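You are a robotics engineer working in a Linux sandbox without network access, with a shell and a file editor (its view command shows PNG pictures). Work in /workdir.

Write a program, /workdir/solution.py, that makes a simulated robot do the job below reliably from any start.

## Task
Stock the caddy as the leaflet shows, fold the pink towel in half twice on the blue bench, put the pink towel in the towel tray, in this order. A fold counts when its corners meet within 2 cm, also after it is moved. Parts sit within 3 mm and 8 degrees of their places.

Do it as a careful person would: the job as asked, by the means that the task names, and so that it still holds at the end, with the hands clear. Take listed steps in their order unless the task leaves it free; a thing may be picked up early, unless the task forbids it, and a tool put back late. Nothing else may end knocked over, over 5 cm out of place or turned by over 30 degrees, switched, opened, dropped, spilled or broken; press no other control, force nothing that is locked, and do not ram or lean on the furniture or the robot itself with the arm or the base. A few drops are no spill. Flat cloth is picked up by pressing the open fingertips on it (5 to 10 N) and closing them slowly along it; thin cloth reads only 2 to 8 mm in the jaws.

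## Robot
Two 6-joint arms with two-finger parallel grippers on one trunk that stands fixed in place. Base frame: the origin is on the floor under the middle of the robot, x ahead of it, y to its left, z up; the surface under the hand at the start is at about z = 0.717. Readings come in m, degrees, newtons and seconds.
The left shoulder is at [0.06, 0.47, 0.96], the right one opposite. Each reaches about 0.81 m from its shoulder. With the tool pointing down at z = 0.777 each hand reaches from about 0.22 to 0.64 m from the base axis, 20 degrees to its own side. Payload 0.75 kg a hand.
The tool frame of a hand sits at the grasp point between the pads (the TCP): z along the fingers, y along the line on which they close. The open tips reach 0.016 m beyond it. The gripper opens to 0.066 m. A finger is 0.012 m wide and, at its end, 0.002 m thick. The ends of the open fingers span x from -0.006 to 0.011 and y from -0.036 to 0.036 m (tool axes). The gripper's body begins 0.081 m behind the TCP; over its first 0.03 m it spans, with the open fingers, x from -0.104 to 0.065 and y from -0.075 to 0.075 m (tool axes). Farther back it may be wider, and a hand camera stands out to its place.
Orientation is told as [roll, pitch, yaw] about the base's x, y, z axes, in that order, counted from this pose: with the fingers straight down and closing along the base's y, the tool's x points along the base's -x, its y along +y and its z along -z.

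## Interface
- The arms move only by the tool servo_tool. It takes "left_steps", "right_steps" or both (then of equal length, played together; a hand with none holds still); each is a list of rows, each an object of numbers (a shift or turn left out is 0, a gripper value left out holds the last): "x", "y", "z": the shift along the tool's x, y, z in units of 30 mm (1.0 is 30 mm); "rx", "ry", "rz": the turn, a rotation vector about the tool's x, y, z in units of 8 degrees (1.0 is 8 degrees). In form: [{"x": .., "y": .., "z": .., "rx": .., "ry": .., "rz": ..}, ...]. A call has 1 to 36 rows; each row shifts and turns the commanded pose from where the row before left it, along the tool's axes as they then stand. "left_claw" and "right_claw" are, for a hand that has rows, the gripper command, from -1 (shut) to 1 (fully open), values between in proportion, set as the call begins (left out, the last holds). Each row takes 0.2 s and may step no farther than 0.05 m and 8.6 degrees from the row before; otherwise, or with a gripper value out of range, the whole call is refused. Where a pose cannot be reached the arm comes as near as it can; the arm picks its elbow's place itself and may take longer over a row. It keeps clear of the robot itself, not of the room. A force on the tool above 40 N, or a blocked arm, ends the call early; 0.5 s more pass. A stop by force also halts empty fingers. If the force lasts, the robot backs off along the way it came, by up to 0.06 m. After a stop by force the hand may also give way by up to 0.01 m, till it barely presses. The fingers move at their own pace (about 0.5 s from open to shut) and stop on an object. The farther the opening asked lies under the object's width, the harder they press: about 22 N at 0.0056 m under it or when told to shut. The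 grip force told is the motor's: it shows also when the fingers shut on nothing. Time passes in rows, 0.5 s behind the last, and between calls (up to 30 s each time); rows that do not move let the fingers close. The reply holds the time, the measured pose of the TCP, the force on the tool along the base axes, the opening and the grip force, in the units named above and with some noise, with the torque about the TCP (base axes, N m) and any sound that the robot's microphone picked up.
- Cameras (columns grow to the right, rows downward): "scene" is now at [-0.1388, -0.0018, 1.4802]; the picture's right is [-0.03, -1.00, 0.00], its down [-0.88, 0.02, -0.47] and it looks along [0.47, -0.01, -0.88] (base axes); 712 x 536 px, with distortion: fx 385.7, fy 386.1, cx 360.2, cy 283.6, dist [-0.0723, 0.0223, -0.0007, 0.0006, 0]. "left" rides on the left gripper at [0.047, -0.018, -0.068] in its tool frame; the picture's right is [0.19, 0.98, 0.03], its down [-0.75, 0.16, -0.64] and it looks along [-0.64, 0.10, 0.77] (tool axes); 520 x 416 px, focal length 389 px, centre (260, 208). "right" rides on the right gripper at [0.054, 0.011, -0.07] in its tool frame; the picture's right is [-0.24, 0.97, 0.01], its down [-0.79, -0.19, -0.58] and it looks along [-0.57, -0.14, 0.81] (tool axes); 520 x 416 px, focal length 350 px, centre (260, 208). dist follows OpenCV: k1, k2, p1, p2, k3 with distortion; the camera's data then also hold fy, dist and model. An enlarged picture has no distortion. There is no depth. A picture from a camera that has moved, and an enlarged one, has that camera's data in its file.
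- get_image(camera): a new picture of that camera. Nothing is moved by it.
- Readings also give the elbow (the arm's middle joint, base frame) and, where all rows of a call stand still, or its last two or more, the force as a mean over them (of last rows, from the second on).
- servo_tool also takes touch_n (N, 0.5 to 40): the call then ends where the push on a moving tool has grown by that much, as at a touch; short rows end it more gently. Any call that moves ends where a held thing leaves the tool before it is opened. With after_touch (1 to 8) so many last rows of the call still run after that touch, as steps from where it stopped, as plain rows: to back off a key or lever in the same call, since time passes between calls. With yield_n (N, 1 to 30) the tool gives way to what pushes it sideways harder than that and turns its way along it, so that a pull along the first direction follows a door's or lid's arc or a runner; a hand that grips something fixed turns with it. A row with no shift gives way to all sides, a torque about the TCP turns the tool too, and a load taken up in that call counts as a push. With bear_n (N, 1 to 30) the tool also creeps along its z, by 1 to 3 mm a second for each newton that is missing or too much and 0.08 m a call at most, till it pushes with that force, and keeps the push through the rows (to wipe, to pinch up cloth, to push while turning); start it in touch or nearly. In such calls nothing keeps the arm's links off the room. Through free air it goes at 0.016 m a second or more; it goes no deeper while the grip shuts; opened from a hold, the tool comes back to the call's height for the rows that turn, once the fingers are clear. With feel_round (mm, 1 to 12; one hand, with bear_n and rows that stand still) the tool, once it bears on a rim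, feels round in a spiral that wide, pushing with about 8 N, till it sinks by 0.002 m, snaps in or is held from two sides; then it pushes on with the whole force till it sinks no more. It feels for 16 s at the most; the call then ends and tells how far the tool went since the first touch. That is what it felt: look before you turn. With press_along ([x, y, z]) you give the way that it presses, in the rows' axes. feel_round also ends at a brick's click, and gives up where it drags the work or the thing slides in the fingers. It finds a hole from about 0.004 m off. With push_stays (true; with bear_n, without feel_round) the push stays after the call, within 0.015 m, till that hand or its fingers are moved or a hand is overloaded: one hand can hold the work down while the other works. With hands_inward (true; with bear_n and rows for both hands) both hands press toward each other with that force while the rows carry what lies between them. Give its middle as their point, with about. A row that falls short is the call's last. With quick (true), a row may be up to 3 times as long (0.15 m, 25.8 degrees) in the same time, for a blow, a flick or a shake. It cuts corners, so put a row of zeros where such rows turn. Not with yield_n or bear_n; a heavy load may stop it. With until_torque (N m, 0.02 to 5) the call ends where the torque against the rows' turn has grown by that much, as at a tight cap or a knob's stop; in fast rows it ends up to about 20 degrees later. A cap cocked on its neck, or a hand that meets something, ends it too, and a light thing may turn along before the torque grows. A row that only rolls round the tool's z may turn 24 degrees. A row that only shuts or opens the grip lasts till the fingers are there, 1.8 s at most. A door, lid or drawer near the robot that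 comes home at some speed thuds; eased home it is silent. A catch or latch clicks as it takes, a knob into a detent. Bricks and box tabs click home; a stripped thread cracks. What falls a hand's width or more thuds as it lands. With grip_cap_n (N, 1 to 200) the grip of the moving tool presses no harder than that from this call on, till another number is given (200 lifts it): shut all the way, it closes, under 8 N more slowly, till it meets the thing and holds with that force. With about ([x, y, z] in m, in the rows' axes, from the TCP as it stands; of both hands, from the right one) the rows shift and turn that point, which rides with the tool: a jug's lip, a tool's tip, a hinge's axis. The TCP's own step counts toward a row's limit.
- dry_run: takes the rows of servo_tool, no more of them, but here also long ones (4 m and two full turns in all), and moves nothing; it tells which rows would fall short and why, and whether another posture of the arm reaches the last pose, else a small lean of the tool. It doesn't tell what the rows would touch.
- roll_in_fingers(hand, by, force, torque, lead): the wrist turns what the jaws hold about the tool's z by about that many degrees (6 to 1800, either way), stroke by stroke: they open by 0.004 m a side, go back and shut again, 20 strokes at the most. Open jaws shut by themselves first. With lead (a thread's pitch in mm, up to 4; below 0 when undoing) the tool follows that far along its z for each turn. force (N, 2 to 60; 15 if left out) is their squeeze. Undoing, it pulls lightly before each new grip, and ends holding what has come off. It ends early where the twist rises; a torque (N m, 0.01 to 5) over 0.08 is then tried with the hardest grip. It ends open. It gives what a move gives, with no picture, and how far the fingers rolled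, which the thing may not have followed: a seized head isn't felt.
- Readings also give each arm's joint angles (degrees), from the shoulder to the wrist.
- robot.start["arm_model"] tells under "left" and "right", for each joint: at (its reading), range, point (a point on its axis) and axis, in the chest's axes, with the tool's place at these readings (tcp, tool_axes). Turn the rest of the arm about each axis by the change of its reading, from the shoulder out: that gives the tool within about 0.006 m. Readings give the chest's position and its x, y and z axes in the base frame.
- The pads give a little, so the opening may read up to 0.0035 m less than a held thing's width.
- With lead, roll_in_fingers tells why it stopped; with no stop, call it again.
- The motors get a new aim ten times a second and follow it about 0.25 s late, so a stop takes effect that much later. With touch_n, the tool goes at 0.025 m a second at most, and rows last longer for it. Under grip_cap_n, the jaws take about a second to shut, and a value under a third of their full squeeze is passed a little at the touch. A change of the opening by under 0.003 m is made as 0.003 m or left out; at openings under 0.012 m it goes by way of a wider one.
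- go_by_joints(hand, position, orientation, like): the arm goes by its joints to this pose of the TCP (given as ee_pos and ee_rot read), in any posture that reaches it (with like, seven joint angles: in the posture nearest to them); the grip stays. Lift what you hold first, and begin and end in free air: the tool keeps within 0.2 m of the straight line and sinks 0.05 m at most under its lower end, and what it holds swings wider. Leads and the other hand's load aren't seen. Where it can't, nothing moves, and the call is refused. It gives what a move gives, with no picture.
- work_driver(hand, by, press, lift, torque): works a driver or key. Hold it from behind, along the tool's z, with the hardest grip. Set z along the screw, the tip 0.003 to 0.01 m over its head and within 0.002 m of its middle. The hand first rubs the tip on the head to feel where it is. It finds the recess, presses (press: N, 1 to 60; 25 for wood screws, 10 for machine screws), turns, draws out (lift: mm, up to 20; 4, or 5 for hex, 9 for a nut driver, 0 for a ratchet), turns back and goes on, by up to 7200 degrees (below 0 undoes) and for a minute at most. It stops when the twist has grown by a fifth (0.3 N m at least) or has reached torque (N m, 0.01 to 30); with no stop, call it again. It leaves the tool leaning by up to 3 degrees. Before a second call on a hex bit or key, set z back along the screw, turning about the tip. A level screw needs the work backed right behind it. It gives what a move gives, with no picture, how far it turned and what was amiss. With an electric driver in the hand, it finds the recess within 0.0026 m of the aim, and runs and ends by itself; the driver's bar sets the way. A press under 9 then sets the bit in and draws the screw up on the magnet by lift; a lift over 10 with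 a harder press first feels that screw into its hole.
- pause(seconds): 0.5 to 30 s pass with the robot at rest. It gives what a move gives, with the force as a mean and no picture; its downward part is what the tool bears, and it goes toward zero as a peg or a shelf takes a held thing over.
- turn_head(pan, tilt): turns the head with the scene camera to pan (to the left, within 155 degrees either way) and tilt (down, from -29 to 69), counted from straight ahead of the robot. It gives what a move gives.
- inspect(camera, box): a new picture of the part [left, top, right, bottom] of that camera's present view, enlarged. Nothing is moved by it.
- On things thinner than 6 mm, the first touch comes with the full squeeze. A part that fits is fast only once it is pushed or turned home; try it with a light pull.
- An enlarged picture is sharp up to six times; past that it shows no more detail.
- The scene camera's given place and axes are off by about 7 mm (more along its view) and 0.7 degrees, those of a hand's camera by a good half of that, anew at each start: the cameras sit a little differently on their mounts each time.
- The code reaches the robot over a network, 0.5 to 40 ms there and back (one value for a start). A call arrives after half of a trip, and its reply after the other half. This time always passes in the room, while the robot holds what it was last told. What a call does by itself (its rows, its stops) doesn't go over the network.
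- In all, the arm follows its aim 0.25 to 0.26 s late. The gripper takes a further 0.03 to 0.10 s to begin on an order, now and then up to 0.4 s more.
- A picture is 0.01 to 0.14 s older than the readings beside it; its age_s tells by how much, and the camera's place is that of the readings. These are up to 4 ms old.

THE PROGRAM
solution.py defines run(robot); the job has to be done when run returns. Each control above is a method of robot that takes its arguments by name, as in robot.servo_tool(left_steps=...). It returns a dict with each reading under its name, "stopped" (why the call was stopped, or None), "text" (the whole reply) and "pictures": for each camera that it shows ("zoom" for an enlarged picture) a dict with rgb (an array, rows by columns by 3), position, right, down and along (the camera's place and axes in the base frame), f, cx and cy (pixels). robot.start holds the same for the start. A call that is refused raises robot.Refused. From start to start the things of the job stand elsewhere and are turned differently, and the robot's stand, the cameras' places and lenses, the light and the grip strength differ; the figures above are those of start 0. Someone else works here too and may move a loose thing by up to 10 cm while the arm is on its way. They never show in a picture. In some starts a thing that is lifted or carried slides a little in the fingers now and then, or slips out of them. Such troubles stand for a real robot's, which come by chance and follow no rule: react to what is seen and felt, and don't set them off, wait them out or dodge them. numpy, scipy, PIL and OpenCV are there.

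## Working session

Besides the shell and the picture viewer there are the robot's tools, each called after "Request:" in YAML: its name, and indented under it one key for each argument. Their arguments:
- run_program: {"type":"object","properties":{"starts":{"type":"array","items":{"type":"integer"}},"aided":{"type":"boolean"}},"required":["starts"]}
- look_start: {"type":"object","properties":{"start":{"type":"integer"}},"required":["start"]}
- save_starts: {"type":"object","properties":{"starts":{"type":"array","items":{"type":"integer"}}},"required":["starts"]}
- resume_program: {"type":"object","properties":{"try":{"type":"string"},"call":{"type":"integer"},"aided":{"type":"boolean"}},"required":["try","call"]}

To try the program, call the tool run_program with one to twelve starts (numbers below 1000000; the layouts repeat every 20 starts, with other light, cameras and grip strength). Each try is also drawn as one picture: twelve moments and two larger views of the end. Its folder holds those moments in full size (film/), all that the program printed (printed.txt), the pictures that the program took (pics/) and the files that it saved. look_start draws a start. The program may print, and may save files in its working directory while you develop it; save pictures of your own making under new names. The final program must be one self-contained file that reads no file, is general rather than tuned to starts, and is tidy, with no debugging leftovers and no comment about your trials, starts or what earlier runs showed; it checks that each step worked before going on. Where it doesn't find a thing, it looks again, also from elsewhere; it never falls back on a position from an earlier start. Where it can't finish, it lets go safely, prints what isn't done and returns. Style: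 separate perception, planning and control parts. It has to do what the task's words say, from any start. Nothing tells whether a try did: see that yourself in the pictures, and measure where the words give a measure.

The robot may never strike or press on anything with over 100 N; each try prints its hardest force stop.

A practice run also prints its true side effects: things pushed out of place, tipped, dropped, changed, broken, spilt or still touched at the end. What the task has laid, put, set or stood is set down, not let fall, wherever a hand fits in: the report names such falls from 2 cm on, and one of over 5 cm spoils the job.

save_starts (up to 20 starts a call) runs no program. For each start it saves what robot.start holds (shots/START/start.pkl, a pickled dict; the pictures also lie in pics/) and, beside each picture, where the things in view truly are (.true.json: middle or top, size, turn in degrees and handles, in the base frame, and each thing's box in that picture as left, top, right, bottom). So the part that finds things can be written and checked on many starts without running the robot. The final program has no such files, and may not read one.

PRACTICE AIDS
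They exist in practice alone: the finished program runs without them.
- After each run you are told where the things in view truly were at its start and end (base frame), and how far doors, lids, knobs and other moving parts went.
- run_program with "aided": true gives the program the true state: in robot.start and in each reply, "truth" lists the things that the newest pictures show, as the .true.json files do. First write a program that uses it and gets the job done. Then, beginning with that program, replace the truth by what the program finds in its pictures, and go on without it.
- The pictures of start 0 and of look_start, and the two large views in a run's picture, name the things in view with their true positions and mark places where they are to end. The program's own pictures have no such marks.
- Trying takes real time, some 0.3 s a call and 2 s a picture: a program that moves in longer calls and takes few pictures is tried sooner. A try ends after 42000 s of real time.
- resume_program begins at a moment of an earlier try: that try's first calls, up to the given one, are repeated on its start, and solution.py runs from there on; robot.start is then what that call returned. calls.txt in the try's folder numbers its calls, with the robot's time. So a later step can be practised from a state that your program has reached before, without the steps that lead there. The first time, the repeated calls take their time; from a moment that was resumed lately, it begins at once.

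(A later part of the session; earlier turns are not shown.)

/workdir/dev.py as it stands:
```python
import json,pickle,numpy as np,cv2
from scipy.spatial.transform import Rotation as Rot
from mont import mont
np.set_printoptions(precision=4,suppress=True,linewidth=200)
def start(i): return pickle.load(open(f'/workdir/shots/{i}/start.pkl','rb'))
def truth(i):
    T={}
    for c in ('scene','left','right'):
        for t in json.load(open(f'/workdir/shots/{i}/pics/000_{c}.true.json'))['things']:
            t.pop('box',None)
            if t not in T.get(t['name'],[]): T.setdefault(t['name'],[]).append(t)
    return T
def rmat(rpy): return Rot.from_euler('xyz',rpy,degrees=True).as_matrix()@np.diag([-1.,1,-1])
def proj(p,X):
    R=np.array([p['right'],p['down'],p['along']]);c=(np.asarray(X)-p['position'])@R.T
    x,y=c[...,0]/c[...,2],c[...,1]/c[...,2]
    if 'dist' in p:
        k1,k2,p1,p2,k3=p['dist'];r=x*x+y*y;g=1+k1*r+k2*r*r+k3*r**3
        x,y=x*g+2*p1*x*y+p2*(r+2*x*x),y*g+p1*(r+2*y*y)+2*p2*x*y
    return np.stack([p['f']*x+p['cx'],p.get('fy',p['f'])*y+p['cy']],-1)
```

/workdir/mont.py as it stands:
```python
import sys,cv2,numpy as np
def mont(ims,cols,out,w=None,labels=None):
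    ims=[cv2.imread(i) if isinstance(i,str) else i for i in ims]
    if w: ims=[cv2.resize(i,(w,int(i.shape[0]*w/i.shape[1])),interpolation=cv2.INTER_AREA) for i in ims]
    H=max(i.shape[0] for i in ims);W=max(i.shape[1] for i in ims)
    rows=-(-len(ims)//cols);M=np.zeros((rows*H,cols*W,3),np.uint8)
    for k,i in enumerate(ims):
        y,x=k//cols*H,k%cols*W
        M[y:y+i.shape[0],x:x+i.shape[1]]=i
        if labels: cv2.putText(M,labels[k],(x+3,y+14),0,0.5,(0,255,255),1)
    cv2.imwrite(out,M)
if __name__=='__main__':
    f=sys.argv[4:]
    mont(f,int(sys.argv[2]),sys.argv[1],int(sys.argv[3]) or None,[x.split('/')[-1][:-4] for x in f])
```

View /workdir/tmp/a.png

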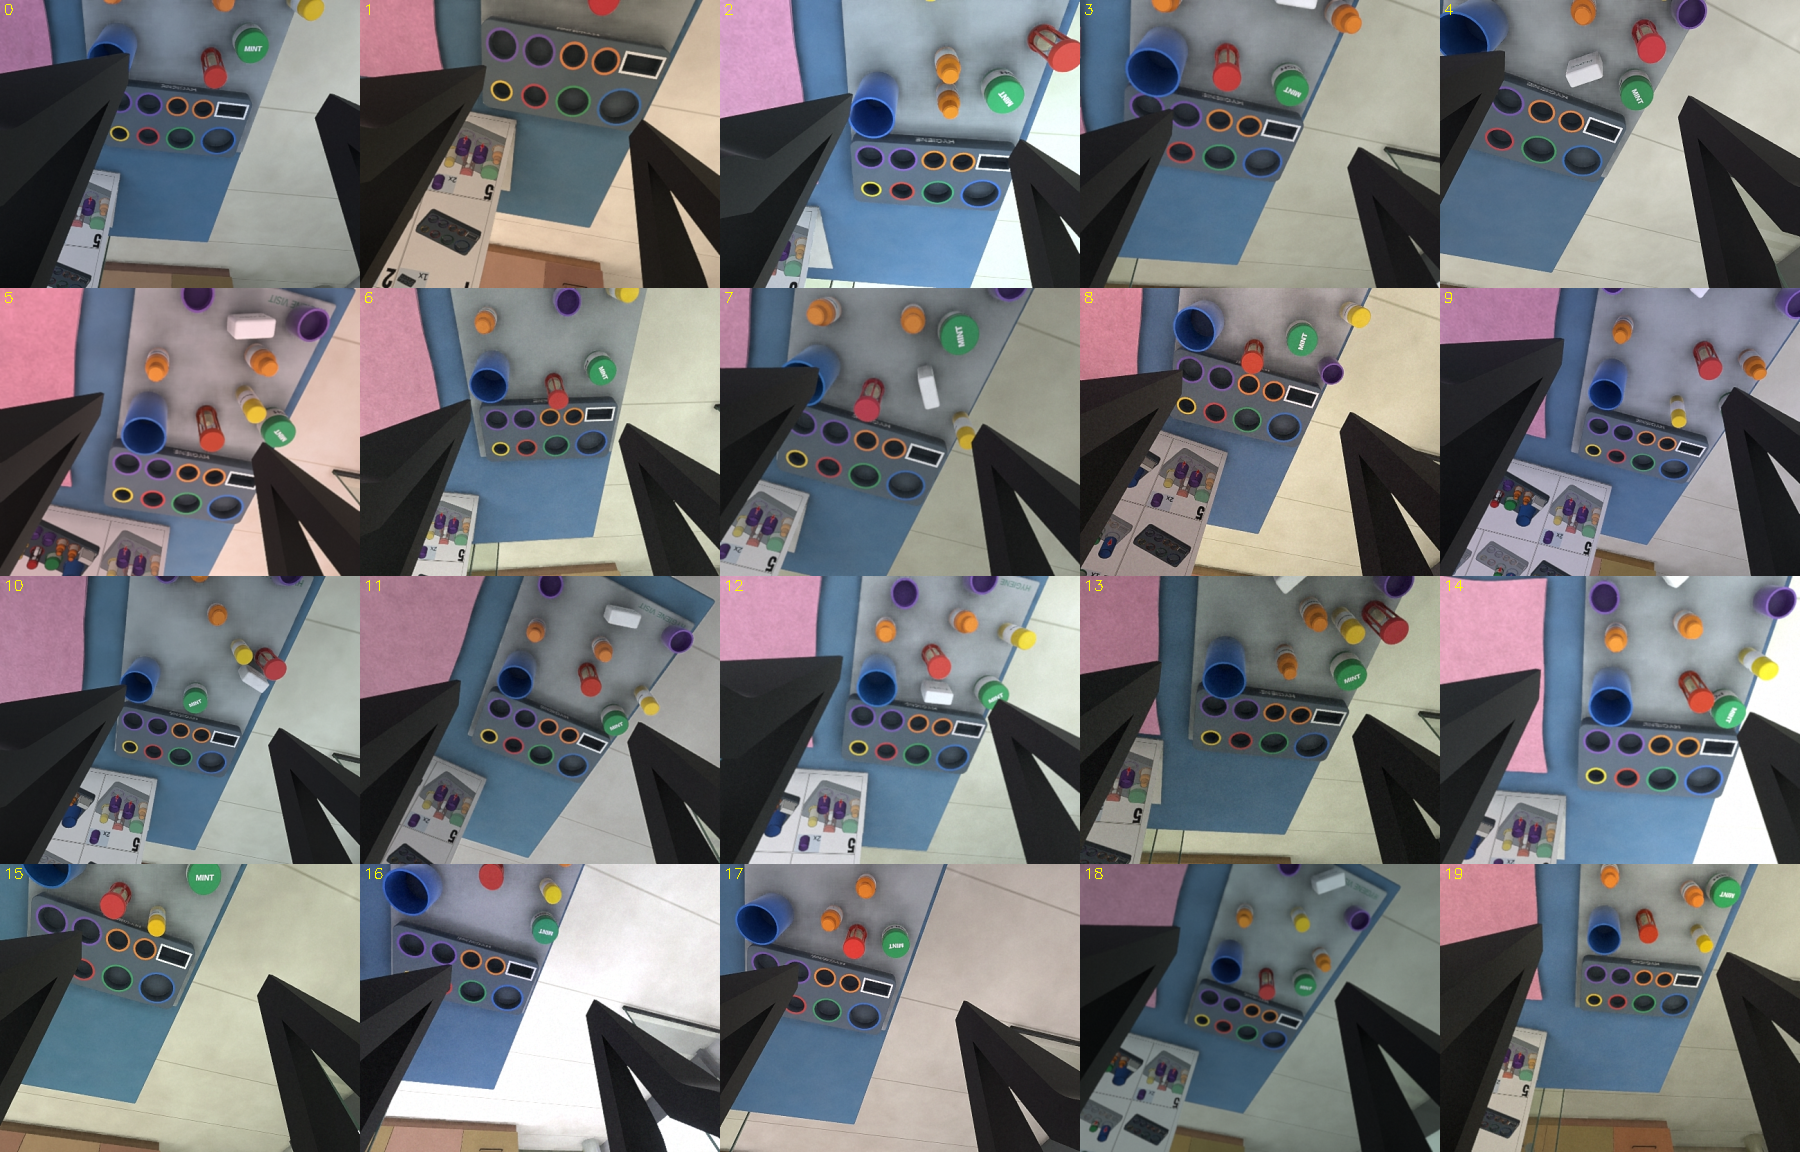

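View /workdir/tmp/b.png

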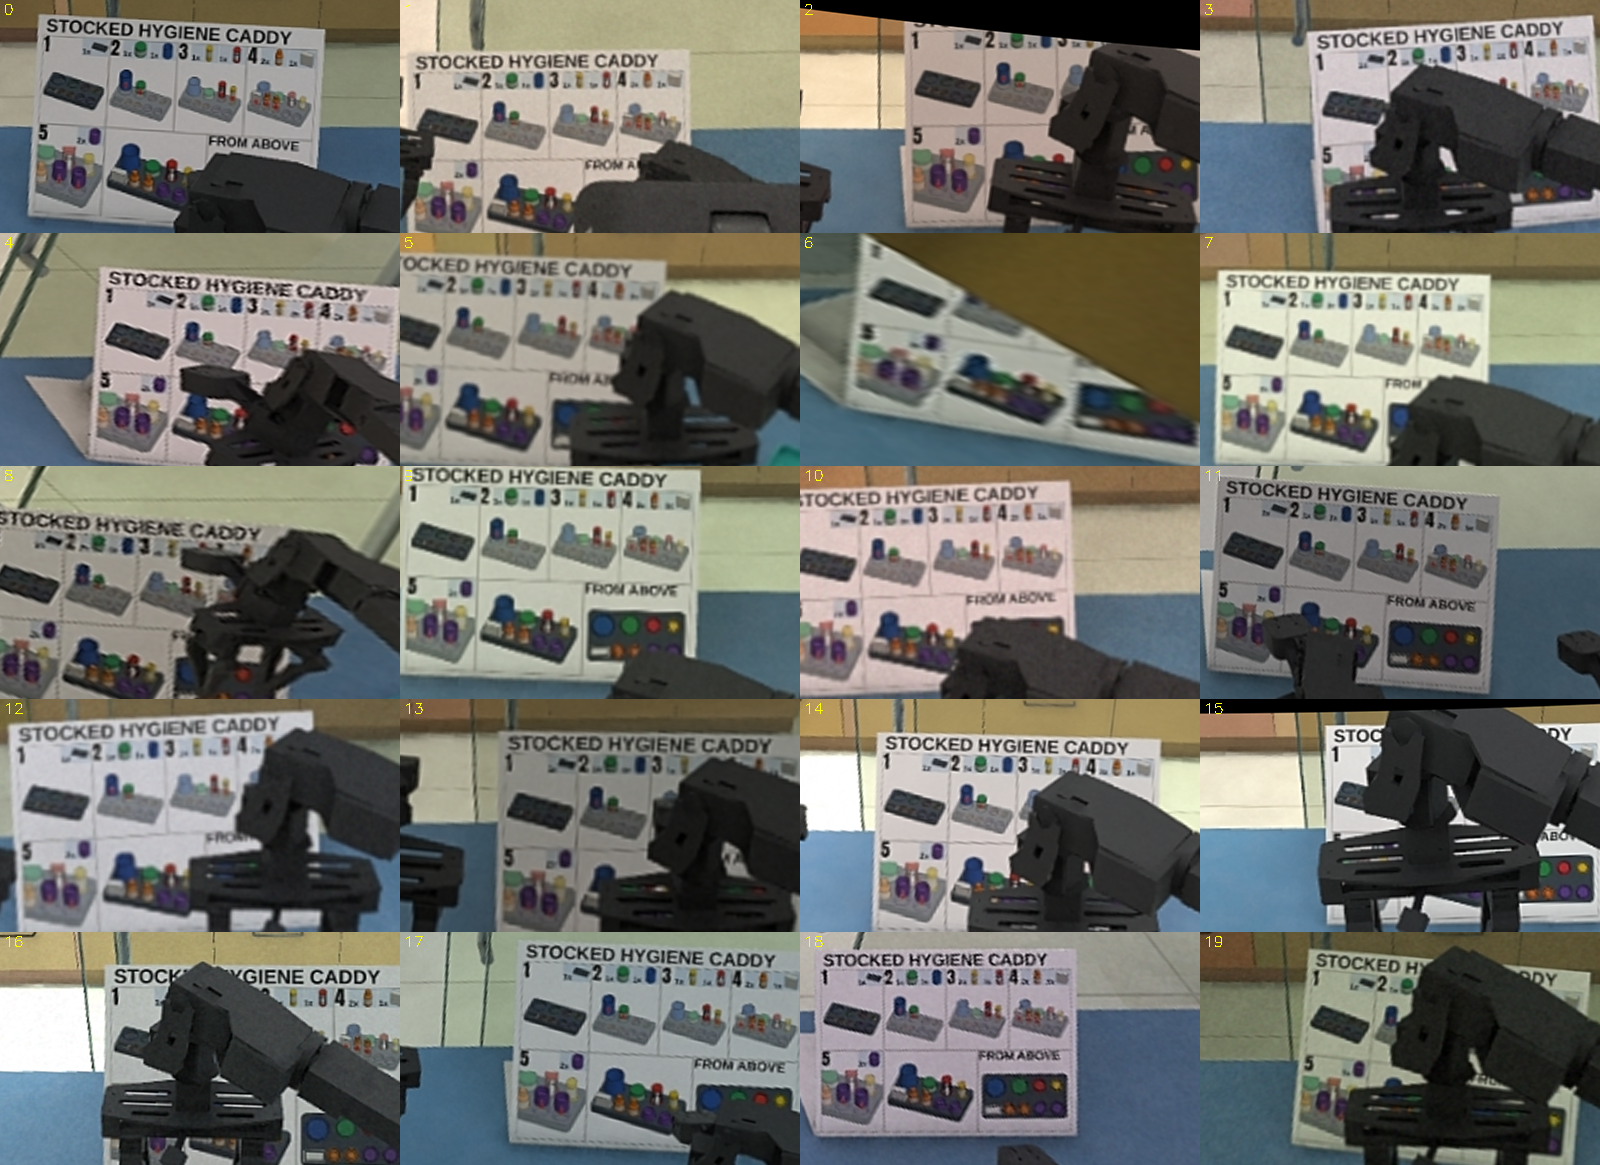

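```bash
cd /workdir; cat > exbase.py <<'E'
import numpy as np, pickle, time
from scipy.spatial.transform import Rotation as Rot
R0=np.diag([-1.,1,-1])
def rmat(rpy): return Rot.from_euler('xyz',rpy,degrees=True).as_matrix()@R0
LOG=[]
def rows(p0,R0_,p1,R1,step=0.03,ang=7):
    rv=Rot.from_matrix(R0_.T@R1).as_rotvec()
    n=int(max(1,np.ceil(np.linalg.norm(p1-p0)/step),np.ceil(np.degrees(np.linalg.norm(rv))/ang)))
    out=[];R=R0_
    for i in range(n):
        d=R.T@(p1-p0)/n/0.03;r=np.degrees(rv)/n/8
        out.append(dict(x=d[0],y=d[1],z=d[2],rx=r[0],ry=r[1],rz=r[2]))
        R=R@Rot.from_rotvec(rv/n).as_matrix()
    return [{k:float(v) for k,v in o.items()} for o in out]
class X:
    def __init__(s,robot):
        s.r=robot;s.s=robot.start;s.log=[];s.moves=[]
        s.cmd={h:(np.array(s.s[h+'_ee_pos']),rmat(s.s[h+'_ee_rot'])) for h in('left','right')}
    def mv(s,h,p,rpy,still=0,step=0.03,**k):
        R=rmat(rpy) if np.ndim(rpy)==1 else rpy
        p0,Ra=np.array(s.s[h+'_ee_pos']),rmat(s.s[h+'_ee_rot'])
        s.s=s.r.servo_tool(**{h+'_steps':rows(p0,Ra,np.array(p),R,step)+[{'x':0}]*still},**k)
        s.moves.append((h,p,rpy,s.s))
    def raw(s,h,rw,**k):
        s.s=s.r.servo_tool(**{h+'_steps':rw},**k)
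    def show(s,h,tag=''):
        print(tag,s.s['t'],s.s[h+'_ee_pos'],s.s[h+'_ee_rot'],s.s[h+'_force'],s.s[h+'_finger_gap'],s.s['stopped'] or '')
    def pic(s,c,box=None,tag=''):
        r=s.r.get_image(camera=c) if box is None else s.r.inspect(camera=c,box=box)
        s.log.append(dict(cam=c,tag=tag,pic=list(r['pictures'].values())[0],state={k:v for k,v in s.s.items() if k!='pictures'},truth=r.get('truth')))
    def save(s):
        pickle.dump(dict(log=s.log,moves=s.moves,start=s.r.start),open('log.pkl','wb'))
E
cat exbase.py > solution.py; cat >> solution.py <<'E'
def run(robot):
    x=X(robot)
    C=np.array([t for t in robot.start['truth'] if t['name']=='hygiene caddy'][0]['centre'])+[0,0,.012]
    x.mv('right',[0.35,-0.35,1.0],[0,0,0]);x.show('right')
    for i in range(3): x.raw('right',[{'x':0}]*3);x.show('right','zero')
    for i in range(6): x.raw('right',[{'x':1/30}]);x.show('right','x1')
    for i in range(6): x.raw('right',[{'y':1/30}]);x.show('right','y1')
    for i in range(6): x.raw('right',[{'y':-1/30}]);x.show('right','y-1')
    for i in range(2):
        x.raw('right',[{'z':1}]*3);x.show('right','z')
        x.raw('right',[{'z':-1}]*3);x.show('right','-z')
    p=robot.start['pictures']['left'];R=rmat(robot.start['left_ee_rot'])
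    cp=R.T@(p['position']-robot.start['left_ee_pos']);ca=R.T@(p['along']-0.15*p['down']+0.1*p['right']);ca/=np.linalg.norm(ca)
    rng=np.random.default_rng(0)
    V=[(0,0,0,.3),(0,30,0,.3),(0,0,45,.3),(0,0,-45,.3),(0,0,90,.27),(0,0,0,.22),(0,0,-90,.27),(0,-15,0,.38),(20,10,0,.3),(-20,10,0,.3),(0,0,0,.42),(0,15,-60,.25),(0,15,60,.25),(0,25,120,.25),(0,0,0,.3),(0,25,-120,.25),(0,-20,0,.3),(0,-10,-40,.36),(0,-10,40,.36)]
    for r,pt,y,d in V:
        R=rmat([r,pt,y]);P=C-R@(cp+ca*d)
        P[2]=max(P[2],C[2]+.10)
        x.mv('left',P,[r,pt,y],still=5);x.pic('left',tag='view')
    R=rmat([0,0,0]);P=C-R@(cp+ca*.28)
    for dp,dr in [([.03,0,0],[0,0,0]),([0,.03,0],[0,0,0]),([0,0,.03],[0,0,0]),([0,0,0],[0,0,10]),([0,0,0],[0,10,0]),([0,0,0],[10,0,0])]:
        for sg in(1,-1):
            x.mv('left',P+sg*np.array(dp),sg*np.array(dr));x.mv('left',P,[0,0,0],still=5);x.pic('left',tag='lash')
    for c in(.75,.5,.25,0,-.25,-.5):
        x.raw('left',[{'x':0}]*2,left_claw=c);x.pic('left',tag='claw')
    x.save()
E
```

```text
(no output)
```

Request:
run_program:
  starts: [0,1,3]
  aided: true

```text
start 0: the program ran to its end; ended at 138 s after 112 calls; force stops 0; side effects: none; picture: runs/004_start0/film.png
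truly, at the start (base frame, m): mouthwash beaker middle [0.434, 0.26, 0.76], turned -88.0 degrees; polish tub middle [0.4, 0.427, 0.746], turned 99.0 degrees; brushing timer middle [0.434, 0.386, 0.76], turned 143.0 degrees; microbrush tube middle [0.345, 0.469, 0.757], turned -87.0 degrees; mixing pot middle [0.302, 0.408, 0.743], turned -8.0 degrees; mixing pot middle [0.276, 0.317, 0.743], turned 96.0 degrees; varnish bottle middle [0.354, 0.378, 0.755], turned -130.0 degrees; varnish bottle middle [0.366, 0.258, 0.755], turned -88.0 degrees; floss dispenser middle [0.32, 0.334, 0.748], turned 26.0 degrees; pink towel middle [0.467, 0.018, 0.72], its own corners [[0.307, 0.171, 0.72], [0.315, -0.131, 0.721], [0.619, -0.129, 0.72], [0.611, 0.174, 0.72]], 100% lying open; blue bench top [0.592, 0.018, 0.717], turned -88.0 degrees; towel tray top [0.433, -0.288, 0.721], turned -81.0 degrees; hygiene set-up board middle [0.435, 0.347, 0.721], turned -88.0 degrees; hygiene caddy middle [0.541, 0.351, 0.737], turned -88.0 degrees; towel tray middle [0.433, -0.288, 0.728], turned -81.0 degrees
truly, at the end (base frame, m): mouthwash beaker middle [0.434, 0.26, 0.76], turned -88.0 degrees; polish tub middle [0.4, 0.427, 0.746], turned 99.0 degrees; brushing timer middle [0.434, 0.386, 0.76], turned 143.0 degrees; microbrush tube middle [0.345, 0.469, 0.757], turned -87.0 degrees; mixing pot middle [0.302, 0.408, 0.743], turned -8.0 degrees; mixing pot middle [0.276, 0.317, 0.743], turned 96.0 degrees; varnish bottle middle [0.354, 0.378, 0.755], turned -130.0 degrees; varnish bottle middle [0.366, 0.258, 0.755], turned -88.0 degrees; floss dispenser middle [0.32, 0.334, 0.748], turned 26.0 degrees; pink towel middle [0.467, 0.018, 0.72], its own corners [[0.307, 0.171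, 0.72], [0.315, -0.131, 0.721], [0.619, -0.129, 0.72], [0.611, 0.174, 0.72]], 100% lying open; blue bench top [0.592, 0.018, 0.717], turned -88.0 degrees; towel tray top [0.433, -0.288, 0.721], turned -81.0 degrees; hygiene set-up board middle [0.435, 0.347, 0.721], turned -88.0 degrees; hygiene caddy middle [0.541, 0.351, 0.737], turned -88.0 degrees; towel tray middle [0.433, -0.288, 0.728], turned -81.0 degrees; caddy leaflet middle [0.775, 0.05, 0.85], turned -94.0 degrees
 3.0 [0.3514, -0.346, 0.9962] [0.8, 0.2, -0.1] [1.3, 1.1, 0.7] 0.066 
zero 4.1 [0.3505, -0.3465, 0.9956] [0.8, 0.4, 0.1] [2.2, 1.4, 0.6] 0.066 
zero 5.2 [0.3505, -0.3465, 0.9956] [0.8, 0.4, 0.1] [2.3, 0.6, 1.2] 0.066 
zero 6.4 [0.3505, -0.3465, 0.9956] [0.8, 0.4, 0.1] [2.0, 1.5, -0.3] 0.066 
x1 7.1 [0.3502, -0.3466, 0.9961] [0.8, 0.3, 0.1] [1.1, 1.5, 0.2] 0.066 
x1 7.8 [0.3483, -0.3475, 0.9958] [0.7, 0.5, 0.1] [1.7, 1.2, 0.8] 0.066 
x1 8.6 [0.3474, -0.3479, 0.996] [0.8, 0.4, 0.1] [1.6, 1.9, 1.2] 0.066 
x1 9.3 [0.3469, -0.3481, 0.9965] [0.8, 0.4, 0.1] [3.0, 0.5, 0.8] 0.066 
x1 10.0 [0.3456, -0.3485, 0.9972] [0.8, 0.3, 0.1] [1.8, 1.1, -0.3] 0.066 
x1 10.8 [0.3448, -0.3492, 0.9977] [0.8, 0.3, 0.1] [3.0, 0.9, 1.1] 0.066 
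y1 11.5 [0.3444, -0.3493, 0.9976] [0.8, 0.4, 0.0] [2.1, 0.5, 0.7] 0.066 
y1 12.2 [0.3438, -0.3485, 0.9975] [0.8, 0.4, 0.0] [0.4, 0.6, -0.5] 0.066 
y1 13.0 [0.3436, -0.3481, 0.9975] [0.8, 0.4, 0.0] [0.6, -0.1, -0.9] 0.066 
y1 13.7 [0.3436, -0.3481, 0.9975] [0.8, 0.4, 0.0] [0.0, -0.2, 0.1] 0.066 
y1 14.4 [0.3429, -0.3465, 0.9977] [0.8, 0.4, 0.1] [-0.3, -0.6, -0.3] 0.066 
y1 15.2 [0.3429, -0.3465, 0.9977] [0.8, 0.4, 0.1] [0.6, -0.1, -0.6] 0.066 
y-1 15.9 [0.3429, -0.3465, 0.9977] [0.8, 0.4, 0.1] [0.2, 0.1, -0.4] 0.066 
y-1 16.7 [0.3429, -0.3465, 0.9977] [0.8, 0.4, 0.1] [0.1, 1.2, -0.7] 0.066 
y-1 17.4 [0.3429, -0.3465, 0.9977] [0.8, 0.4, 0.1] [0.5, 0.3, -0.7] 0.066 
y-1 18.1 [0.3429, -0.3466, 0.9977] [0.8, 0.4, 0.1] [1.0, 1.4, -0.3] 0.066 
y-1 18.9 [0.3433, -0.3474, 0.9977] [0.8, 0.4, 0.1] [2.2, 1.5, 0.1] 0.066 
y-1 19.6 [0.3435, -0.3484, 0.9981] [0.8, 0.3, 0.1] [2.3, 1.6, 0.7] 0.066 
z 20.7 [0.3463, -0.3485, 0.9121] [1.1, -0.3, 0.0] [-0.4, 0.5, 0.3] 0.066 
-z 21.9 [0.3429, -0.3502, 0.9929] [0.6, 1.0, 0.3] [-0.5, -0.4, -1.1] 0.066 
z 23.0 [0.3462, -0.3488, 0.9142] [1.1, -0.3, 0.1] [0.0, 0.2, 2.0] 0.066 
-z 24.1 [0.3413, -0.3512, 0.995] [0.6, 1.0, 0.3] [0.8, 0.9, -2.0] 0.066

start 1: the program ran to its end; ended at 135 s after 112 calls; force stops 0; side effects: none; picture: runs/004_start1/film.png
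truly, at the start (base frame, m): mouthwash beaker middle [0.411, 0.231, 0.757], turned -82.0 degrees; polish tub middle [0.383, 0.372, 0.742], turned -34.0 degrees; brushing timer middle [0.416, 0.326, 0.756], turned 135.0 degrees; microbrush tube middle [0.313, 0.392, 0.753], turned -116.0 degrees; mixing pot middle [0.254, 0.403, 0.739], turned 116.0 degrees; mixing pot middle [0.288, 0.23, 0.739], turned -44.0 degrees; varnish bottle middle [0.352, 0.331, 0.751], turned -75.0 degrees; varnish bottle middle [0.301, 0.285, 0.751], turned -130.0 degrees; floss dispenser middle [0.236, 0.308, 0.744], turned 64.0 degrees; pink towel middle [0.471, -0.013, 0.716], its own corners [[0.296, 0.123, 0.717], [0.335, -0.177, 0.718], [0.637, -0.144, 0.717], [0.598, 0.157, 0.717]], 100% lying open; blue bench top [0.595, -0.001, 0.714], turned -82.0 degrees; towel tray top [0.499, -0.364, 0.718], turned -90.0 degrees; hygiene caddy middle [0.522, 0.328, 0.733], turned -82.0 degrees; hygiene set-up board middle [0.405, 0.311, 0.717], turned -82.0 degrees; caddy leaflet middle [0.744, 0.081, 0.844], turned -83.0 degrees; towel tray middle [0.499, -0.364, 0.724], turned -90.0 degrees
truly, at the end (base frame, m): mouthwash beaker middle [0.411, 0.231, 0.757], turned -82.0 degrees; polish tub middle [0.383, 0.372, 0.742], turned -34.0 degrees; brushing timer middle [0.416, 0.326, 0.756], turned 135.0 degrees; microbrush tube middle [0.313, 0.392, 0.753], turned -116.0 degrees; mixing pot middle [0.254, 0.403, 0.739], turned 116.0 degrees; mixing pot middle [0.288, 0.23, 0.739], turned -44.0 degrees; varnish bottle middle [0.352, 0.331, 0.751], turned -75.0 degrees; varnish bottle middle [0.301, 0.285, 0.751], turned -130.0 degrees; floss dispenser middle [0.236, 0.308, 0.744],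 turned 64.0 degrees; pink towel middle [0.471, -0.013, 0.716], its own corners [[0.296, 0.123, 0.717], [0.335, -0.177, 0.718], [0.637, -0.144, 0.717], [0.598, 0.157, 0.717]], 100% lying open; towel tray top [0.499, -0.364, 0.718], turned -90.0 degrees; hygiene set-up board middle [0.405, 0.311, 0.717], turned -82.0 degrees; hygiene caddy middle [0.522, 0.328, 0.733], turned -82.0 degrees; towel tray middle [0.499, -0.364, 0.724], turned -90.0 degrees; caddy leaflet middle [0.744, 0.081, 0.844], turned -83.0 degrees
 2.8 [0.351, -0.347, 0.9993] [0.6, 0.1, -0.1] [2.8, 0.6, -0.5] 0.066 
zero 3.9 [0.3507, -0.3469, 0.9992] [0.6, 0.2, 0.0] [1.2, 1.0, 0.4] 0.066 
zero 5.0 [0.3507, -0.3469, 0.9991] [0.6, 0.2, 0.0] [2.0, 1.2, 0.6] 0.066 
zero 6.1 [0.3507, -0.3469, 0.9991] [0.6, 0.2, 0.0] [1.6, 0.7, 0.3] 0.066 
x1 6.8 [0.3503, -0.3474, 0.9993] [0.6, 0.2, 0.0] [2.5, 0.1, 0.3] 0.066 
x1 7.6 [0.3489, -0.3477, 0.9996] [0.6, 0.2, 0.0] [2.5, 1.3, 0.1] 0.066 
x1 8.3 [0.3478, -0.3483, 0.999] [0.6, 0.3, 0.0] [2.3, 1.1, 0.2] 0.066 
x1 9.0 [0.3466, -0.3487, 0.9984] [0.5, 0.4, 0.0] [3.1, 0.3, 0.1] 0.066 
x1 9.8 [0.3457, -0.349, 0.9996] [0.6, 0.2, 0.0] [3.5, 1.4, 1.3] 0.066 
x1 10.5 [0.3447, -0.3497, 0.9986] [0.5, 0.3, 0.0] [2.1, 0.7, 0.6] 0.066 
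y1 11.2 [0.3444, -0.3498, 0.9985] [0.5, 0.4, 0.0] [1.8, 0.1, 0.6] 0.066 
y1 11.9 [0.3443, -0.3491, 0.9984] [0.5, 0.4, 0.0] [2.1, 0.0, -0.2] 0.066 
y1 12.6 [0.3439, -0.3485, 0.9985] [0.5, 0.4, 0.0] [1.7, 0.4, -0.8] 0.066 
y1 13.3 [0.3438, -0.3483, 0.9985] [0.5, 0.4, 0.0] [0.5, -0.5, 0.1] 0.066 
y1 14.1 [0.3432, -0.3468, 0.9983] [0.5, 0.4, 0.0] [1.0, 0.3, -0.7] 0.066 
y1 14.8 [0.3426, -0.3456, 0.9984] [0.5, 0.4, 0.0] [-0.2, -1.3, -0.2] 0.066 
y-1 15.5 [0.3426, -0.3456, 0.9984] [0.5, 0.4, 0.0] [0.1, 0.1, -0.5] 0.066 
y-1 16.2 [0.3427, -0.3456, 0.9984] [0.5, 0.4, 0.0] [0.8, 0.6, -0.5] 0.066 
y-1 17.0 [0.3427, -0.3456, 0.9984] [0.5, 0.4, 0.1] [1.0, 1.5, 0.3] 0.066 
y-1 17.7 [0.3431, -0.3465, 0.9985] [0.5, 0.4, 0.1] [1.9, 1.0, 0.0] 0.066 
y-1 18.4 [0.3434, -0.3475, 0.9984] [0.5, 0.4, 0.1] [0.9, 0.6, -0.3] 0.066 
y-1 19.1 [0.3438, -0.3485, 0.9985] [0.5, 0.4, 0.1] [1.6, 0.3, 0.0] 0.066 
z 20.2 [0.3437, -0.3485, 0.9145] [0.9, -0.4, 0.1] [0.8, 1.0, 1.8] 0.066 
-z 21.4 [0.3407, -0.3502, 0.9935] [0.4, 0.9, 0.2] [0.5, -0.3, -1.5] 0.066 
z 22.5 [0.3447, -0.3482, 0.914] [0.9, -0.4, 0.1] [0.5, -0.2, 1.9] 0.066 
-z 23.6 [0.3407, -0.3512, 0.9937] [0.4, 0.9, 0.1] [-0.7, -0.5, -1.4] 0.066

start 3: the program ran to its end; ended at 134 s after 112 calls; force stops 0; side effects: none; picture: runs/004_start3/film.png
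truly, at the start (base frame, m): mouthwash beaker middle [0.449, 0.209, 0.762], turned -92.0 degrees; polish tub middle [0.454, 0.369, 0.746], turned -102.0 degrees; brushing timer middle [0.441, 0.284, 0.761], turned -85.0 degrees; microbrush tube middle [0.307, 0.36, 0.758], turned -91.0 degrees; mixing pot middle [0.312, 0.407, 0.743], turned 78.0 degrees; mixing pot middle [0.326, 0.27, 0.743], turned -132.0 degrees; varnish bottle middle [0.36, 0.401, 0.756], turned 126.0 degrees; varnish bottle middle [0.383, 0.212, 0.756], turned -92.0 degrees; floss dispenser middle [0.35, 0.34, 0.748], turned 95.0 degrees; pink towel middle [0.464, -0.04, 0.719], its own corners [[0.316, 0.125, 0.719], [0.301, -0.177, 0.72], [0.604, -0.198, 0.719], [0.619, 0.104, 0.719]], 100% lying open; blue bench top [0.588, -0.05, 0.716], turned -92.0 degrees; towel tray top [0.455, -0.35, 0.72], turned -104.0 degrees; hygiene set-up board middle [0.457, 0.291, 0.72], turned -92.0 degrees; hygiene caddy middle [0.563, 0.286, 0.737], turned -92.0 degrees; towel tray middle [0.455, -0.35, 0.727], turned -104.0 degrees
truly, at the end (base frame, m): mouthwash beaker middle [0.449, 0.209, 0.762], turned -92.0 degrees; polish tub middle [0.454, 0.369, 0.746], turned -102.0 degrees; brushing timer middle [0.441, 0.284, 0.761], turned -85.0 degrees; microbrush tube middle [0.307, 0.36, 0.758], turned -91.0 degrees; mixing pot middle [0.312, 0.407, 0.743], turned 78.0 degrees; mixing pot middle [0.326, 0.27, 0.743], turned -132.0 degrees; varnish bottle middle [0.36, 0.401, 0.756], turned 126.0 degrees; varnish bottle middle [0.383, 0.212, 0.756], turned -92.0 degrees; floss dispenser middle [0.35, 0.34, 0.748], turned 95.0 degrees; pink towel middle [0.464, -0.04, 0.719], its own corners [[0.316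, 0.125, 0.719], [0.301, -0.177, 0.72], [0.604, -0.198, 0.719], [0.619, 0.104, 0.719]], 100% lying open; blue bench top [0.588, -0.05, 0.716], turned -92.0 degrees; towel tray top [0.455, -0.35, 0.72], turned -104.0 degrees; hygiene caddy middle [0.563, 0.286, 0.737], turned -92.0 degrees; hygiene set-up board middle [0.457, 0.291, 0.72], turned -92.0 degrees; towel tray middle [0.455, -0.35, 0.727], turned -104.0 degrees
 2.5 [0.352, -0.3477, 0.9985] [0.5, 0.3, -0.1] [2.8, 0.7, -0.1] 0.0659 
zero 3.7 [0.3509, -0.3478, 0.9984] [0.5, 0.3, -0.1] [3.7, 1.3, -0.6] 0.0659 
zero 4.8 [0.3509, -0.3478, 0.9984] [0.5, 0.3, -0.1] [2.4, 2.2, 0.5] 0.0659 
zero 5.9 [0.3509, -0.3478, 0.9984] [0.5, 0.3, -0.1] [3.3, 1.4, -0.3] 0.0659 
x1 6.7 [0.3508, -0.3478, 0.9986] [0.5, 0.3, -0.1] [1.8, 2.1, 0.2] 0.0659 
x1 7.4 [0.3503, -0.3484, 0.9989] [0.6, 0.3, -0.1] [2.2, 1.6, 1.6] 0.0659 
x1 8.1 [0.3494, -0.3489, 0.999] [0.6, 0.2, -0.1] [2.0, 1.9, 1.2] 0.0659 
x1 8.9 [0.3474, -0.3495, 0.9983] [0.5, 0.4, -0.1] [1.9, 1.3, 0.3] 0.0659 
x1 9.6 [0.3474, -0.3496, 0.9985] [0.5, 0.4, -0.1] [2.7, 0.9, 0.2] 0.0659 
x1 10.3 [0.3457, -0.3501, 0.9983] [0.5, 0.4, -0.1] [3.1, 0.7, 0.6] 0.0659 
y1 11.1 [0.3455, -0.3501, 0.9981] [0.5, 0.4, -0.1] [2.2, 0.5, 0.5] 0.0659 
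y1 11.8 [0.3455, -0.3495, 0.9981] [0.5, 0.4, 0.0] [2.2, 0.5, -0.3] 0.0659 
y1 12.5 [0.345, -0.3489, 0.9981] [0.5, 0.4, 0.0] [1.6, -0.4, 0.3] 0.0659 
y1 13.2 [0.3448, -0.3484, 0.9981] [0.5, 0.4, 0.0] [1.1, -0.9, -0.2] 0.0659 
y1 14.0 [0.3444, -0.347, 0.9982] [0.5, 0.4, 0.0] [1.2, -0.9, -0.1] 0.0659 
y1 14.7 [0.3439, -0.346, 0.998] [0.5, 0.4, -0.1] [1.2, -0.8, -0.9] 0.0659 
y-1 15.4 [0.3439, -0.346, 0.998] [0.5, 0.4, -0.1] [0.3, -0.2, -0.4] 0.0659 
y-1 16.1 [0.3439, -0.346, 0.998] [0.5, 0.4, -0.1] [1.3, 0.6, 0.4] 0.0659 
y-1 16.9 [0.344, -0.346, 0.998] [0.5, 0.4, -0.1] [1.2, 0.8, -0.2] 0.0659 
y-1 17.6 [0.344, -0.346, 0.998] [0.5, 0.4, 0.0] [3.2, 1.9, 0.9] 0.0659 
y-1 18.3 [0.344, -0.3466, 0.9984] [0.5, 0.4, 0.0] [3.1, 1.6, 0.0] 0.0659 
y-1 19.1 [0.3446, -0.3474, 0.9984] [0.5, 0.4, 0.1] [2.2, 1.7, 0.7] 0.0659 
z 20.2 [0.3448, -0.3475, 0.9157] [0.9, -0.4, -0.1] [0.4, 0.5, 1.0] 0.0659 
-z 21.3 [0.3406, -0.3497, 0.9931] [0.3, 1.0, 0.0] [0.3, 0.9, -1.4] 0.0659 
z 22.4 [0.3451, -0.3478, 0.9151] [0.9, -0.4, -0.1] [0.9, 0.7, 0.4] 0.0659 
-z 23.6 [0.3405, -0.3495, 0.9921] [0.3, 1.1, 0.0] [-0.4, -0.3, -1.1] 0.0659
```

```bash
cd /workdir
python3 - <<'E'
from dev import *
L=pickle.load(open('runs/004_start0/log.pkl','rb'))
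s=L['start'];pm,Rm=np.array(s['left_ee_pos']),rmat(s['left_ee_rot'])
A=[pm.copy(),Rm.copy()];B=[pm.copy(),Rm.copy()]
rv=lambda a,b:np.round(np.degrees(Rot.from_matrix(a@b.T).as_rotvec()),1)
for h,p,rpy,st in L['moves'][:32]:
    if h!='left':continue
    R=rmat(rpy);d=Rm.T@(p-pm);dR=Rm.T@R
    A=[A[0]+A[1]@d,A[1]@dR];B=[B[0]+Rm@d,R@Rm.T@B[1]]
    pm,Rm=np.array(st['left_ee_pos']),rmat(st['left_ee_rot'])
    print(np.round((pm-A[0])*1e3,1),rv(Rm,A[1]),'|',np.round((pm-B[0])*1e3,1),'|',np.round((pm-p)*1e3,1),rv(Rm,R),st['stopped'] or '',[k for k in st if k not in s and 'mean' not in k and 'allow' not in k])
mont([l['pic']['rgb'][:,:,::-1].copy() for l in L['log'] if l['tag']!='lash'],5,'tmp/a.png',320,[str(i) for i in range(40)])
E
```

```text
[-2.9 -1.9  1. ] [ 0.2  0.6 -0. ] | [-2.9 -1.9  1. ] | [-2.9 -1.9  1. ] [ 0.2  0.6 -0. ]  []
[-16.4  -2.8  -6.8] [-0.1 -4.5 -0.3] | [-16.7  -2.7  -5.6] | [-13.8  -0.8  -6.6] [-0.3 -5.1 -0.3]  ['left hand out of reach, approached as far as the arm can']
[-13.7   1.1 -17.8] [ 0.5 -3.6 -0.3] | [-15.1   1.  -13.5] | [ 1.6  3.8 -7.9] [ 0.6  0.8 -0. ]  []
[-14.9  -2.9 -17.1] [-0.  -3.9  0. ] | [-16.4  -3.1 -11. ] | [-1.3 -4.2  2.6] [-0.5 -0.2  0.3]  []
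[-11.7   4.   -1.1] [ 0.1 -4.3  0. ] | [-15.5   3.7  -3.3] | [0.9 6.9 7.6] [ 0.1 -0.4 -0. ]  []
[-10.9  -2.2 -16. ] [ 0.2 -3.6  0.1] | [-18.1  -2.6 -11.4] | [-2.6 -6.3 -8.1] [0.1 0.7 0.1]  []
[-16.7  -2.9 -15.3] [-0.4 -3.5  0.2] | [-20.6  -3.1 -13.6] | [-2.5 -0.6 -2.2] [-0.6  0.1  0.1]  []
[-15.3   0.9 -20.8] [ 0.1 -4.7  0.2] | [-16.4   1.   -9.6] | [4.2 4.1 4. ] [ 0.5 -1.2 -0.1]  []
[-17.8  -2.1  -8.3] [-0.  -4.5  0.1] | [-22.3  -2.4  -7.2] | [-5.9 -3.4  2.4] [-0.1  0.2 -0.1]  []
[-15.3  -1.6 -17.4] [-0.  -4.   0.3] | [-18.1  -1.9 -17. ] | [ 4.2  0.5 -9.8] [-0.   0.5  0.2]  []
[-25.    1.2 -25.2] [ 0.4 -3.8 -0.1] | [-21.2   1.3 -18.4] | [-3.2  3.2 -1.3] [ 0.4  0.2 -0.4]  []
[-17.2   0.5  -7.3] [-0.1 -4.4  0.6] | [-22.3   0.   -8.9] | [-1.1 -1.3  9.5] [-0.5 -0.7  0.7]  []
[-13.9  -0.9 -14.7] [ 0.1 -3.7 -0.7] | [-20.5  -1.8 -19.7] | [  1.8  -1.8 -10.8] [ 0.3  0.7 -1.3]  []
[-14.8  -2.  -11.6] [ 0.1 -3.8 -0.7] | [-21.2  -2.6 -18. ] | [-0.6 -0.9  1.6] [-0.  -0.1  0. ]  []
[-14.8   1.5 -16.8] [ 0.2 -4.1  0.7] | [-19.1  -0.5 -14.8] | [2.1 2.1 3.2] [ 0.1 -0.3  1.4]  []
[-13.   -2.4  -4. ] [-0.3 -4.9  0.1] | [-18.7  -5.6  -8.2] | [ 0.4 -5.   6.6] [-0.5 -0.8 -0.6]  []
[-11.1   0.8 -19.4] [ 0.3 -4.4  0.2] | [-18.9  -1.9 -11.4] | [-0.2  3.7 -3.2] [0.6 0.5 0.1]  []
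[-22.7   0.  -23. ] [-0.2 -3.8  0.1] | [-24.4  -2.3 -15.9] | [-5.5 -0.4 -4.4] [-0.5  0.6 -0.1]  []
[-18.    4.6 -11.4] [ 0.3 -4.7  0.2] | [-19.9   2.1  -9.2] | [4.5 4.5 6.7] [ 0.5 -0.9  0.2]  []
[-11.1   0.4  -5.3] [-0.1 -5.3  0.4] | [-16.7  -2.5  -6.5] | [ 3.2 -4.6  2.7] [-0.4 -0.6  0.1]  []
[-12.5   2.  -16.5] [ 0.3 -4.1  0.3] | [-18.2  -0.6 -14.6] | [-1.5  1.9 -8.1] [ 0.4  1.2 -0. ]  []
[-13.9   1.  -18.2] [ 0.2 -4.2  0. ] | [-19.   -1.4 -14.2] | [-0.8 -0.8  0.3] [-0.1 -0.1 -0.3]  []
[-18.4  -0.3 -12.3] [-0.  -4.7  0.2] | [-23.6  -2.7 -10.6] | [-4.6 -1.3  3.6] [-0.2 -0.5  0.2]  []
[-13.9  -2.   -8.7] [-0.1 -4.9  0.5] | [-19.3  -4.4  -7.4] | [ 4.3 -1.7  3.2] [-0.1 -0.2  0.3]  []
[-17.8   1.4 -11.6] [ 0.2 -4.4  0.1] | [-23.7  -1.1 -10. ] | [-4.4  3.4 -2.6] [ 0.3  0.5 -0.4]  []
[-17.3   3.2 -10.9] [ 0.2 -4.5  0. ] | [-23.1   0.7  -9.5] | [0.6 1.8 0.5] [-0.  -0.1 -0.1]  []
[-14.7   0.4 -17.3] [ 0.5 -4.   0.2] | [-20.5  -2.1 -15.9] | [ 2.5 -2.8 -6.5] [0.3 0.5 0.2]  []
[-19.4   1.  -21.9] [ 0.7 -3.4  0.2] | [-22.6  -1.1 -20.4] | [-2.1  1.  -4.5] [ 0.2  0.6 -0. ]  []
[-14.2   0.1  -7.6] [-0.1 -5.2  0.2] | [-19.   -2.3  -6.2] | [ 3.6 -1.2 14.2] [-0.8 -1.8 -0. ]  []
[-9.2 -0.1 -6.1] [-0.2 -5.3  0.1] | [-18.   -2.4  -4.2] | [ 1.  -0.1  2. ] [-0.1 -0.1 -0.1]  []
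[-15.    1.6 -16.1] [ 0.5 -3.8  0.1] | [-21.2  -0.8 -14.3] | [ -3.2   1.6 -10.1] [ 0.7  1.5 -0. ]  []
```

View /workdir/tmp/a.png

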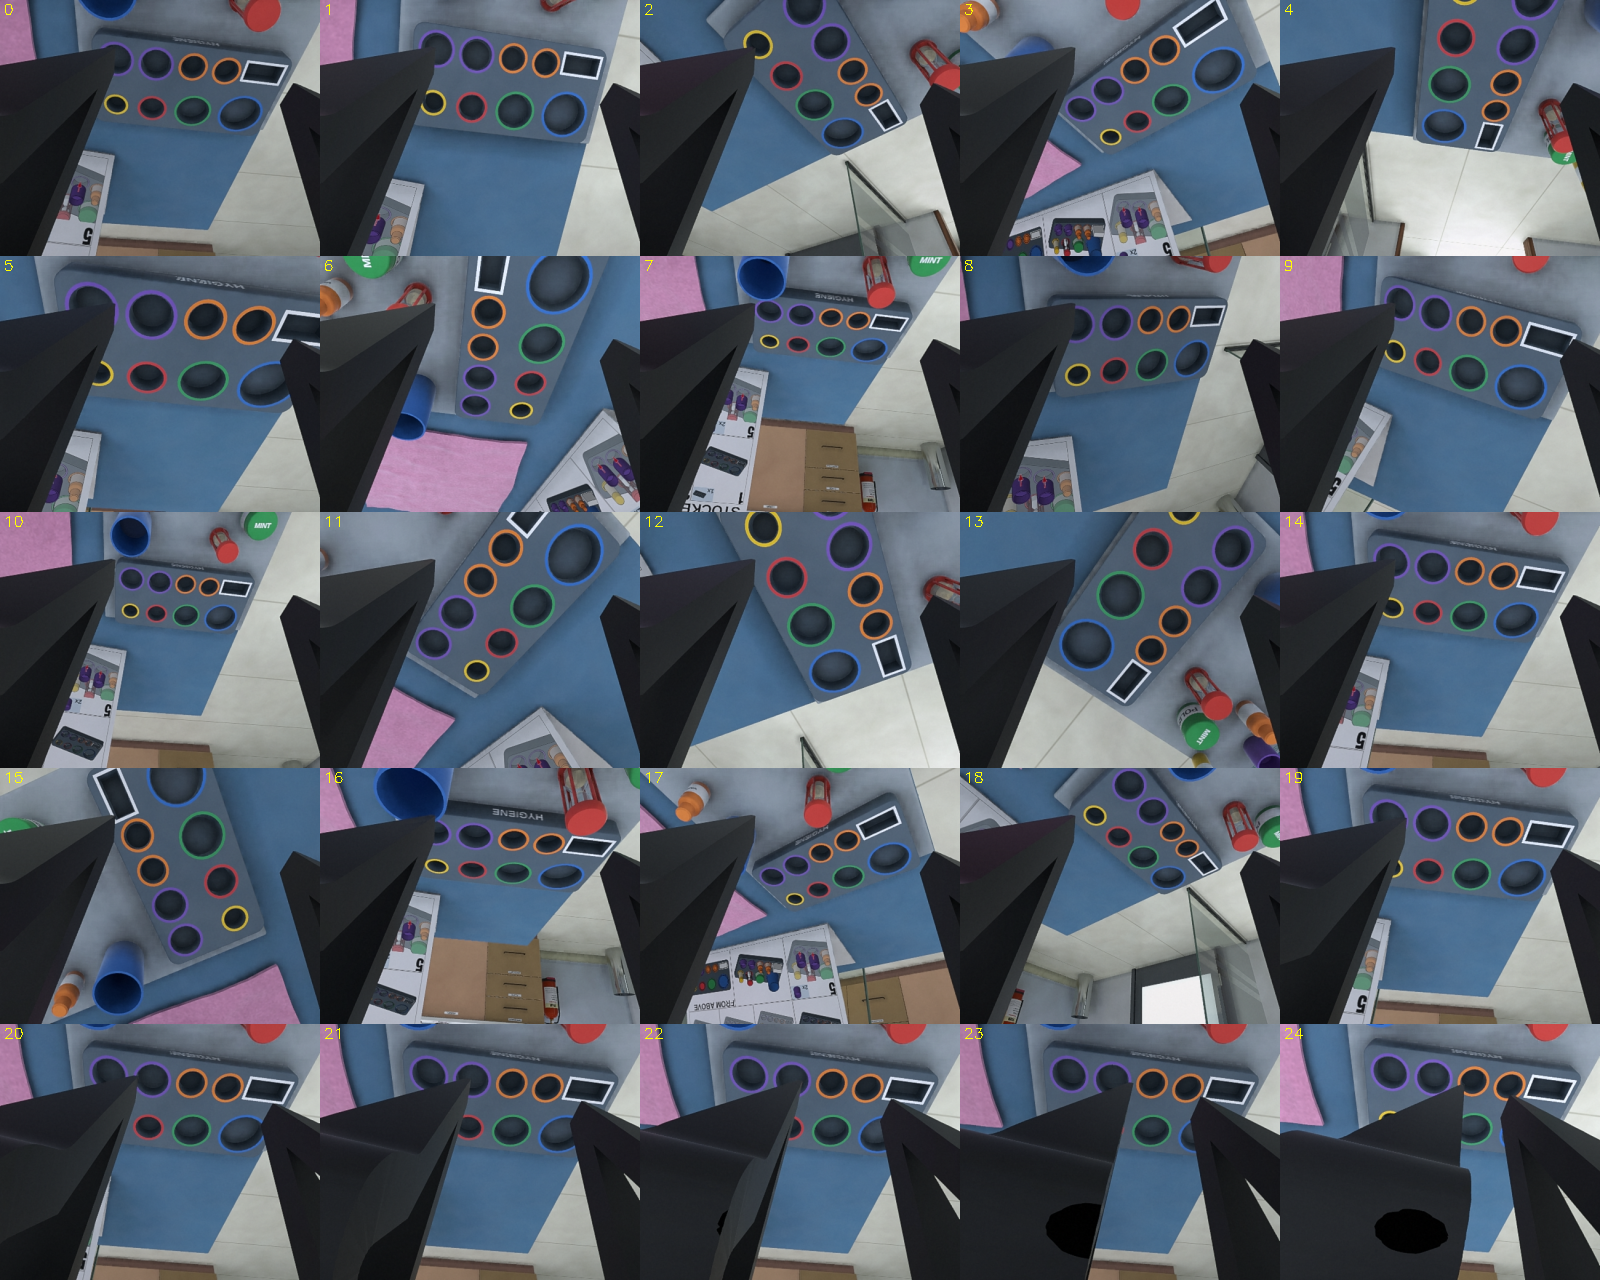

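```bash
cd /workdir; python3 - <<'E'
from dev import *
from scipy.optimize import least_squares
for n in (0,1,3):
  L=pickle.load(open(f'runs/004_start{n}/log.pkl','rb'))
  M=[m for m in L['moves'] if m[0]=='left']
  k=max([i for i,m in enumerate(M) if any('reach' in a for a in m[3])]+[0])
  for hyp in 'AB':
    def f(z):
        st=M[k][3];pm,Rm=np.array(st['left_ee_pos']),rmat(st['left_ee_rot'])
        A=[pm+z[:3],Rot.from_rotvec(z[3:]).as_matrix()@Rm];o=[]
        for h,p,rpy,st in M[k+1:]:
            R=rmat(rpy);d=Rm.T@(p-pm);dR=Rm.T@R
            A=[A[0]+A[1]@d,A[1]@dR] if hyp=='A' else [A[0]+Rm@d,R@Rm.T@A[1]]
            pm,Rm=np.array(st['left_ee_pos']),rmat(st['left_ee_rot'])
            o.append(np.r_[(pm-A[0])*1e3,np.degrees(Rot.from_matrix(Rm@A[1].T).as_rotvec())*5])
        return np.ravel(o)
    r=least_squares(f,np.zeros(6));print(n,k,hyp,r.fun.reshape(-1,6).std(0),r.x)
L=pickle.load(open('runs/003_start0/log.pkl','rb'))
p=L[5]['pictures']['zoom']
u,v=np.meshgrid(np.linspace(.15,-.15,1201),np.linspace(.09,-.09,721))
a=np.radians(1.6);f=np.array([np.cos(a),np.sin(a),0]);l=np.array([-f[1],f[0],0])
q=proj(p,np.array([.541,.351,.749])+u[...,None]*l+v[...,None]*f).astype(np.float32)
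cv2.imwrite('tmp/a.png',cv2.remap(p['rgb'],q[...,0],q[...,1],cv2.INTER_CUBIC)[:,:,::-1])
E
```

```text
0 1 A [1.9342 1.824  4.3702 1.3067 2.6074 1.3776] [-0.0008  0.0035 -0.0017  0.0031  0.0044  0.0071]
0 1 B [2.2344 1.75   4.2354 4.4985 4.0309 2.2407] [-0.0033  0.0015 -0.0066  0.0447 -0.0247 -0.0041]
1 1 A [2.1177 1.7649 3.7596 1.4285 2.6418 1.731 ] [ 0.0008  0.0003 -0.0033  0.0096  0.0052 -0.    ]
1 1 B [2.3792 1.9612 4.3756 4.2493 4.0238 2.2136] [-0.0024 -0.0005 -0.0118  0.0323 -0.0394 -0.0054]
3 12 A [1.788  1.2569 5.2769 1.4077 2.9244 1.6491] [ 0.0004  0.0023 -0.0056  0.0061  0.0025  0.0093]
3 12 B [1.7913 1.3541 5.2729 2.2373 3.0378 1.7347] [-0.0002  0.0031 -0.0058 -0.003  -0.0176  0.0158]
```

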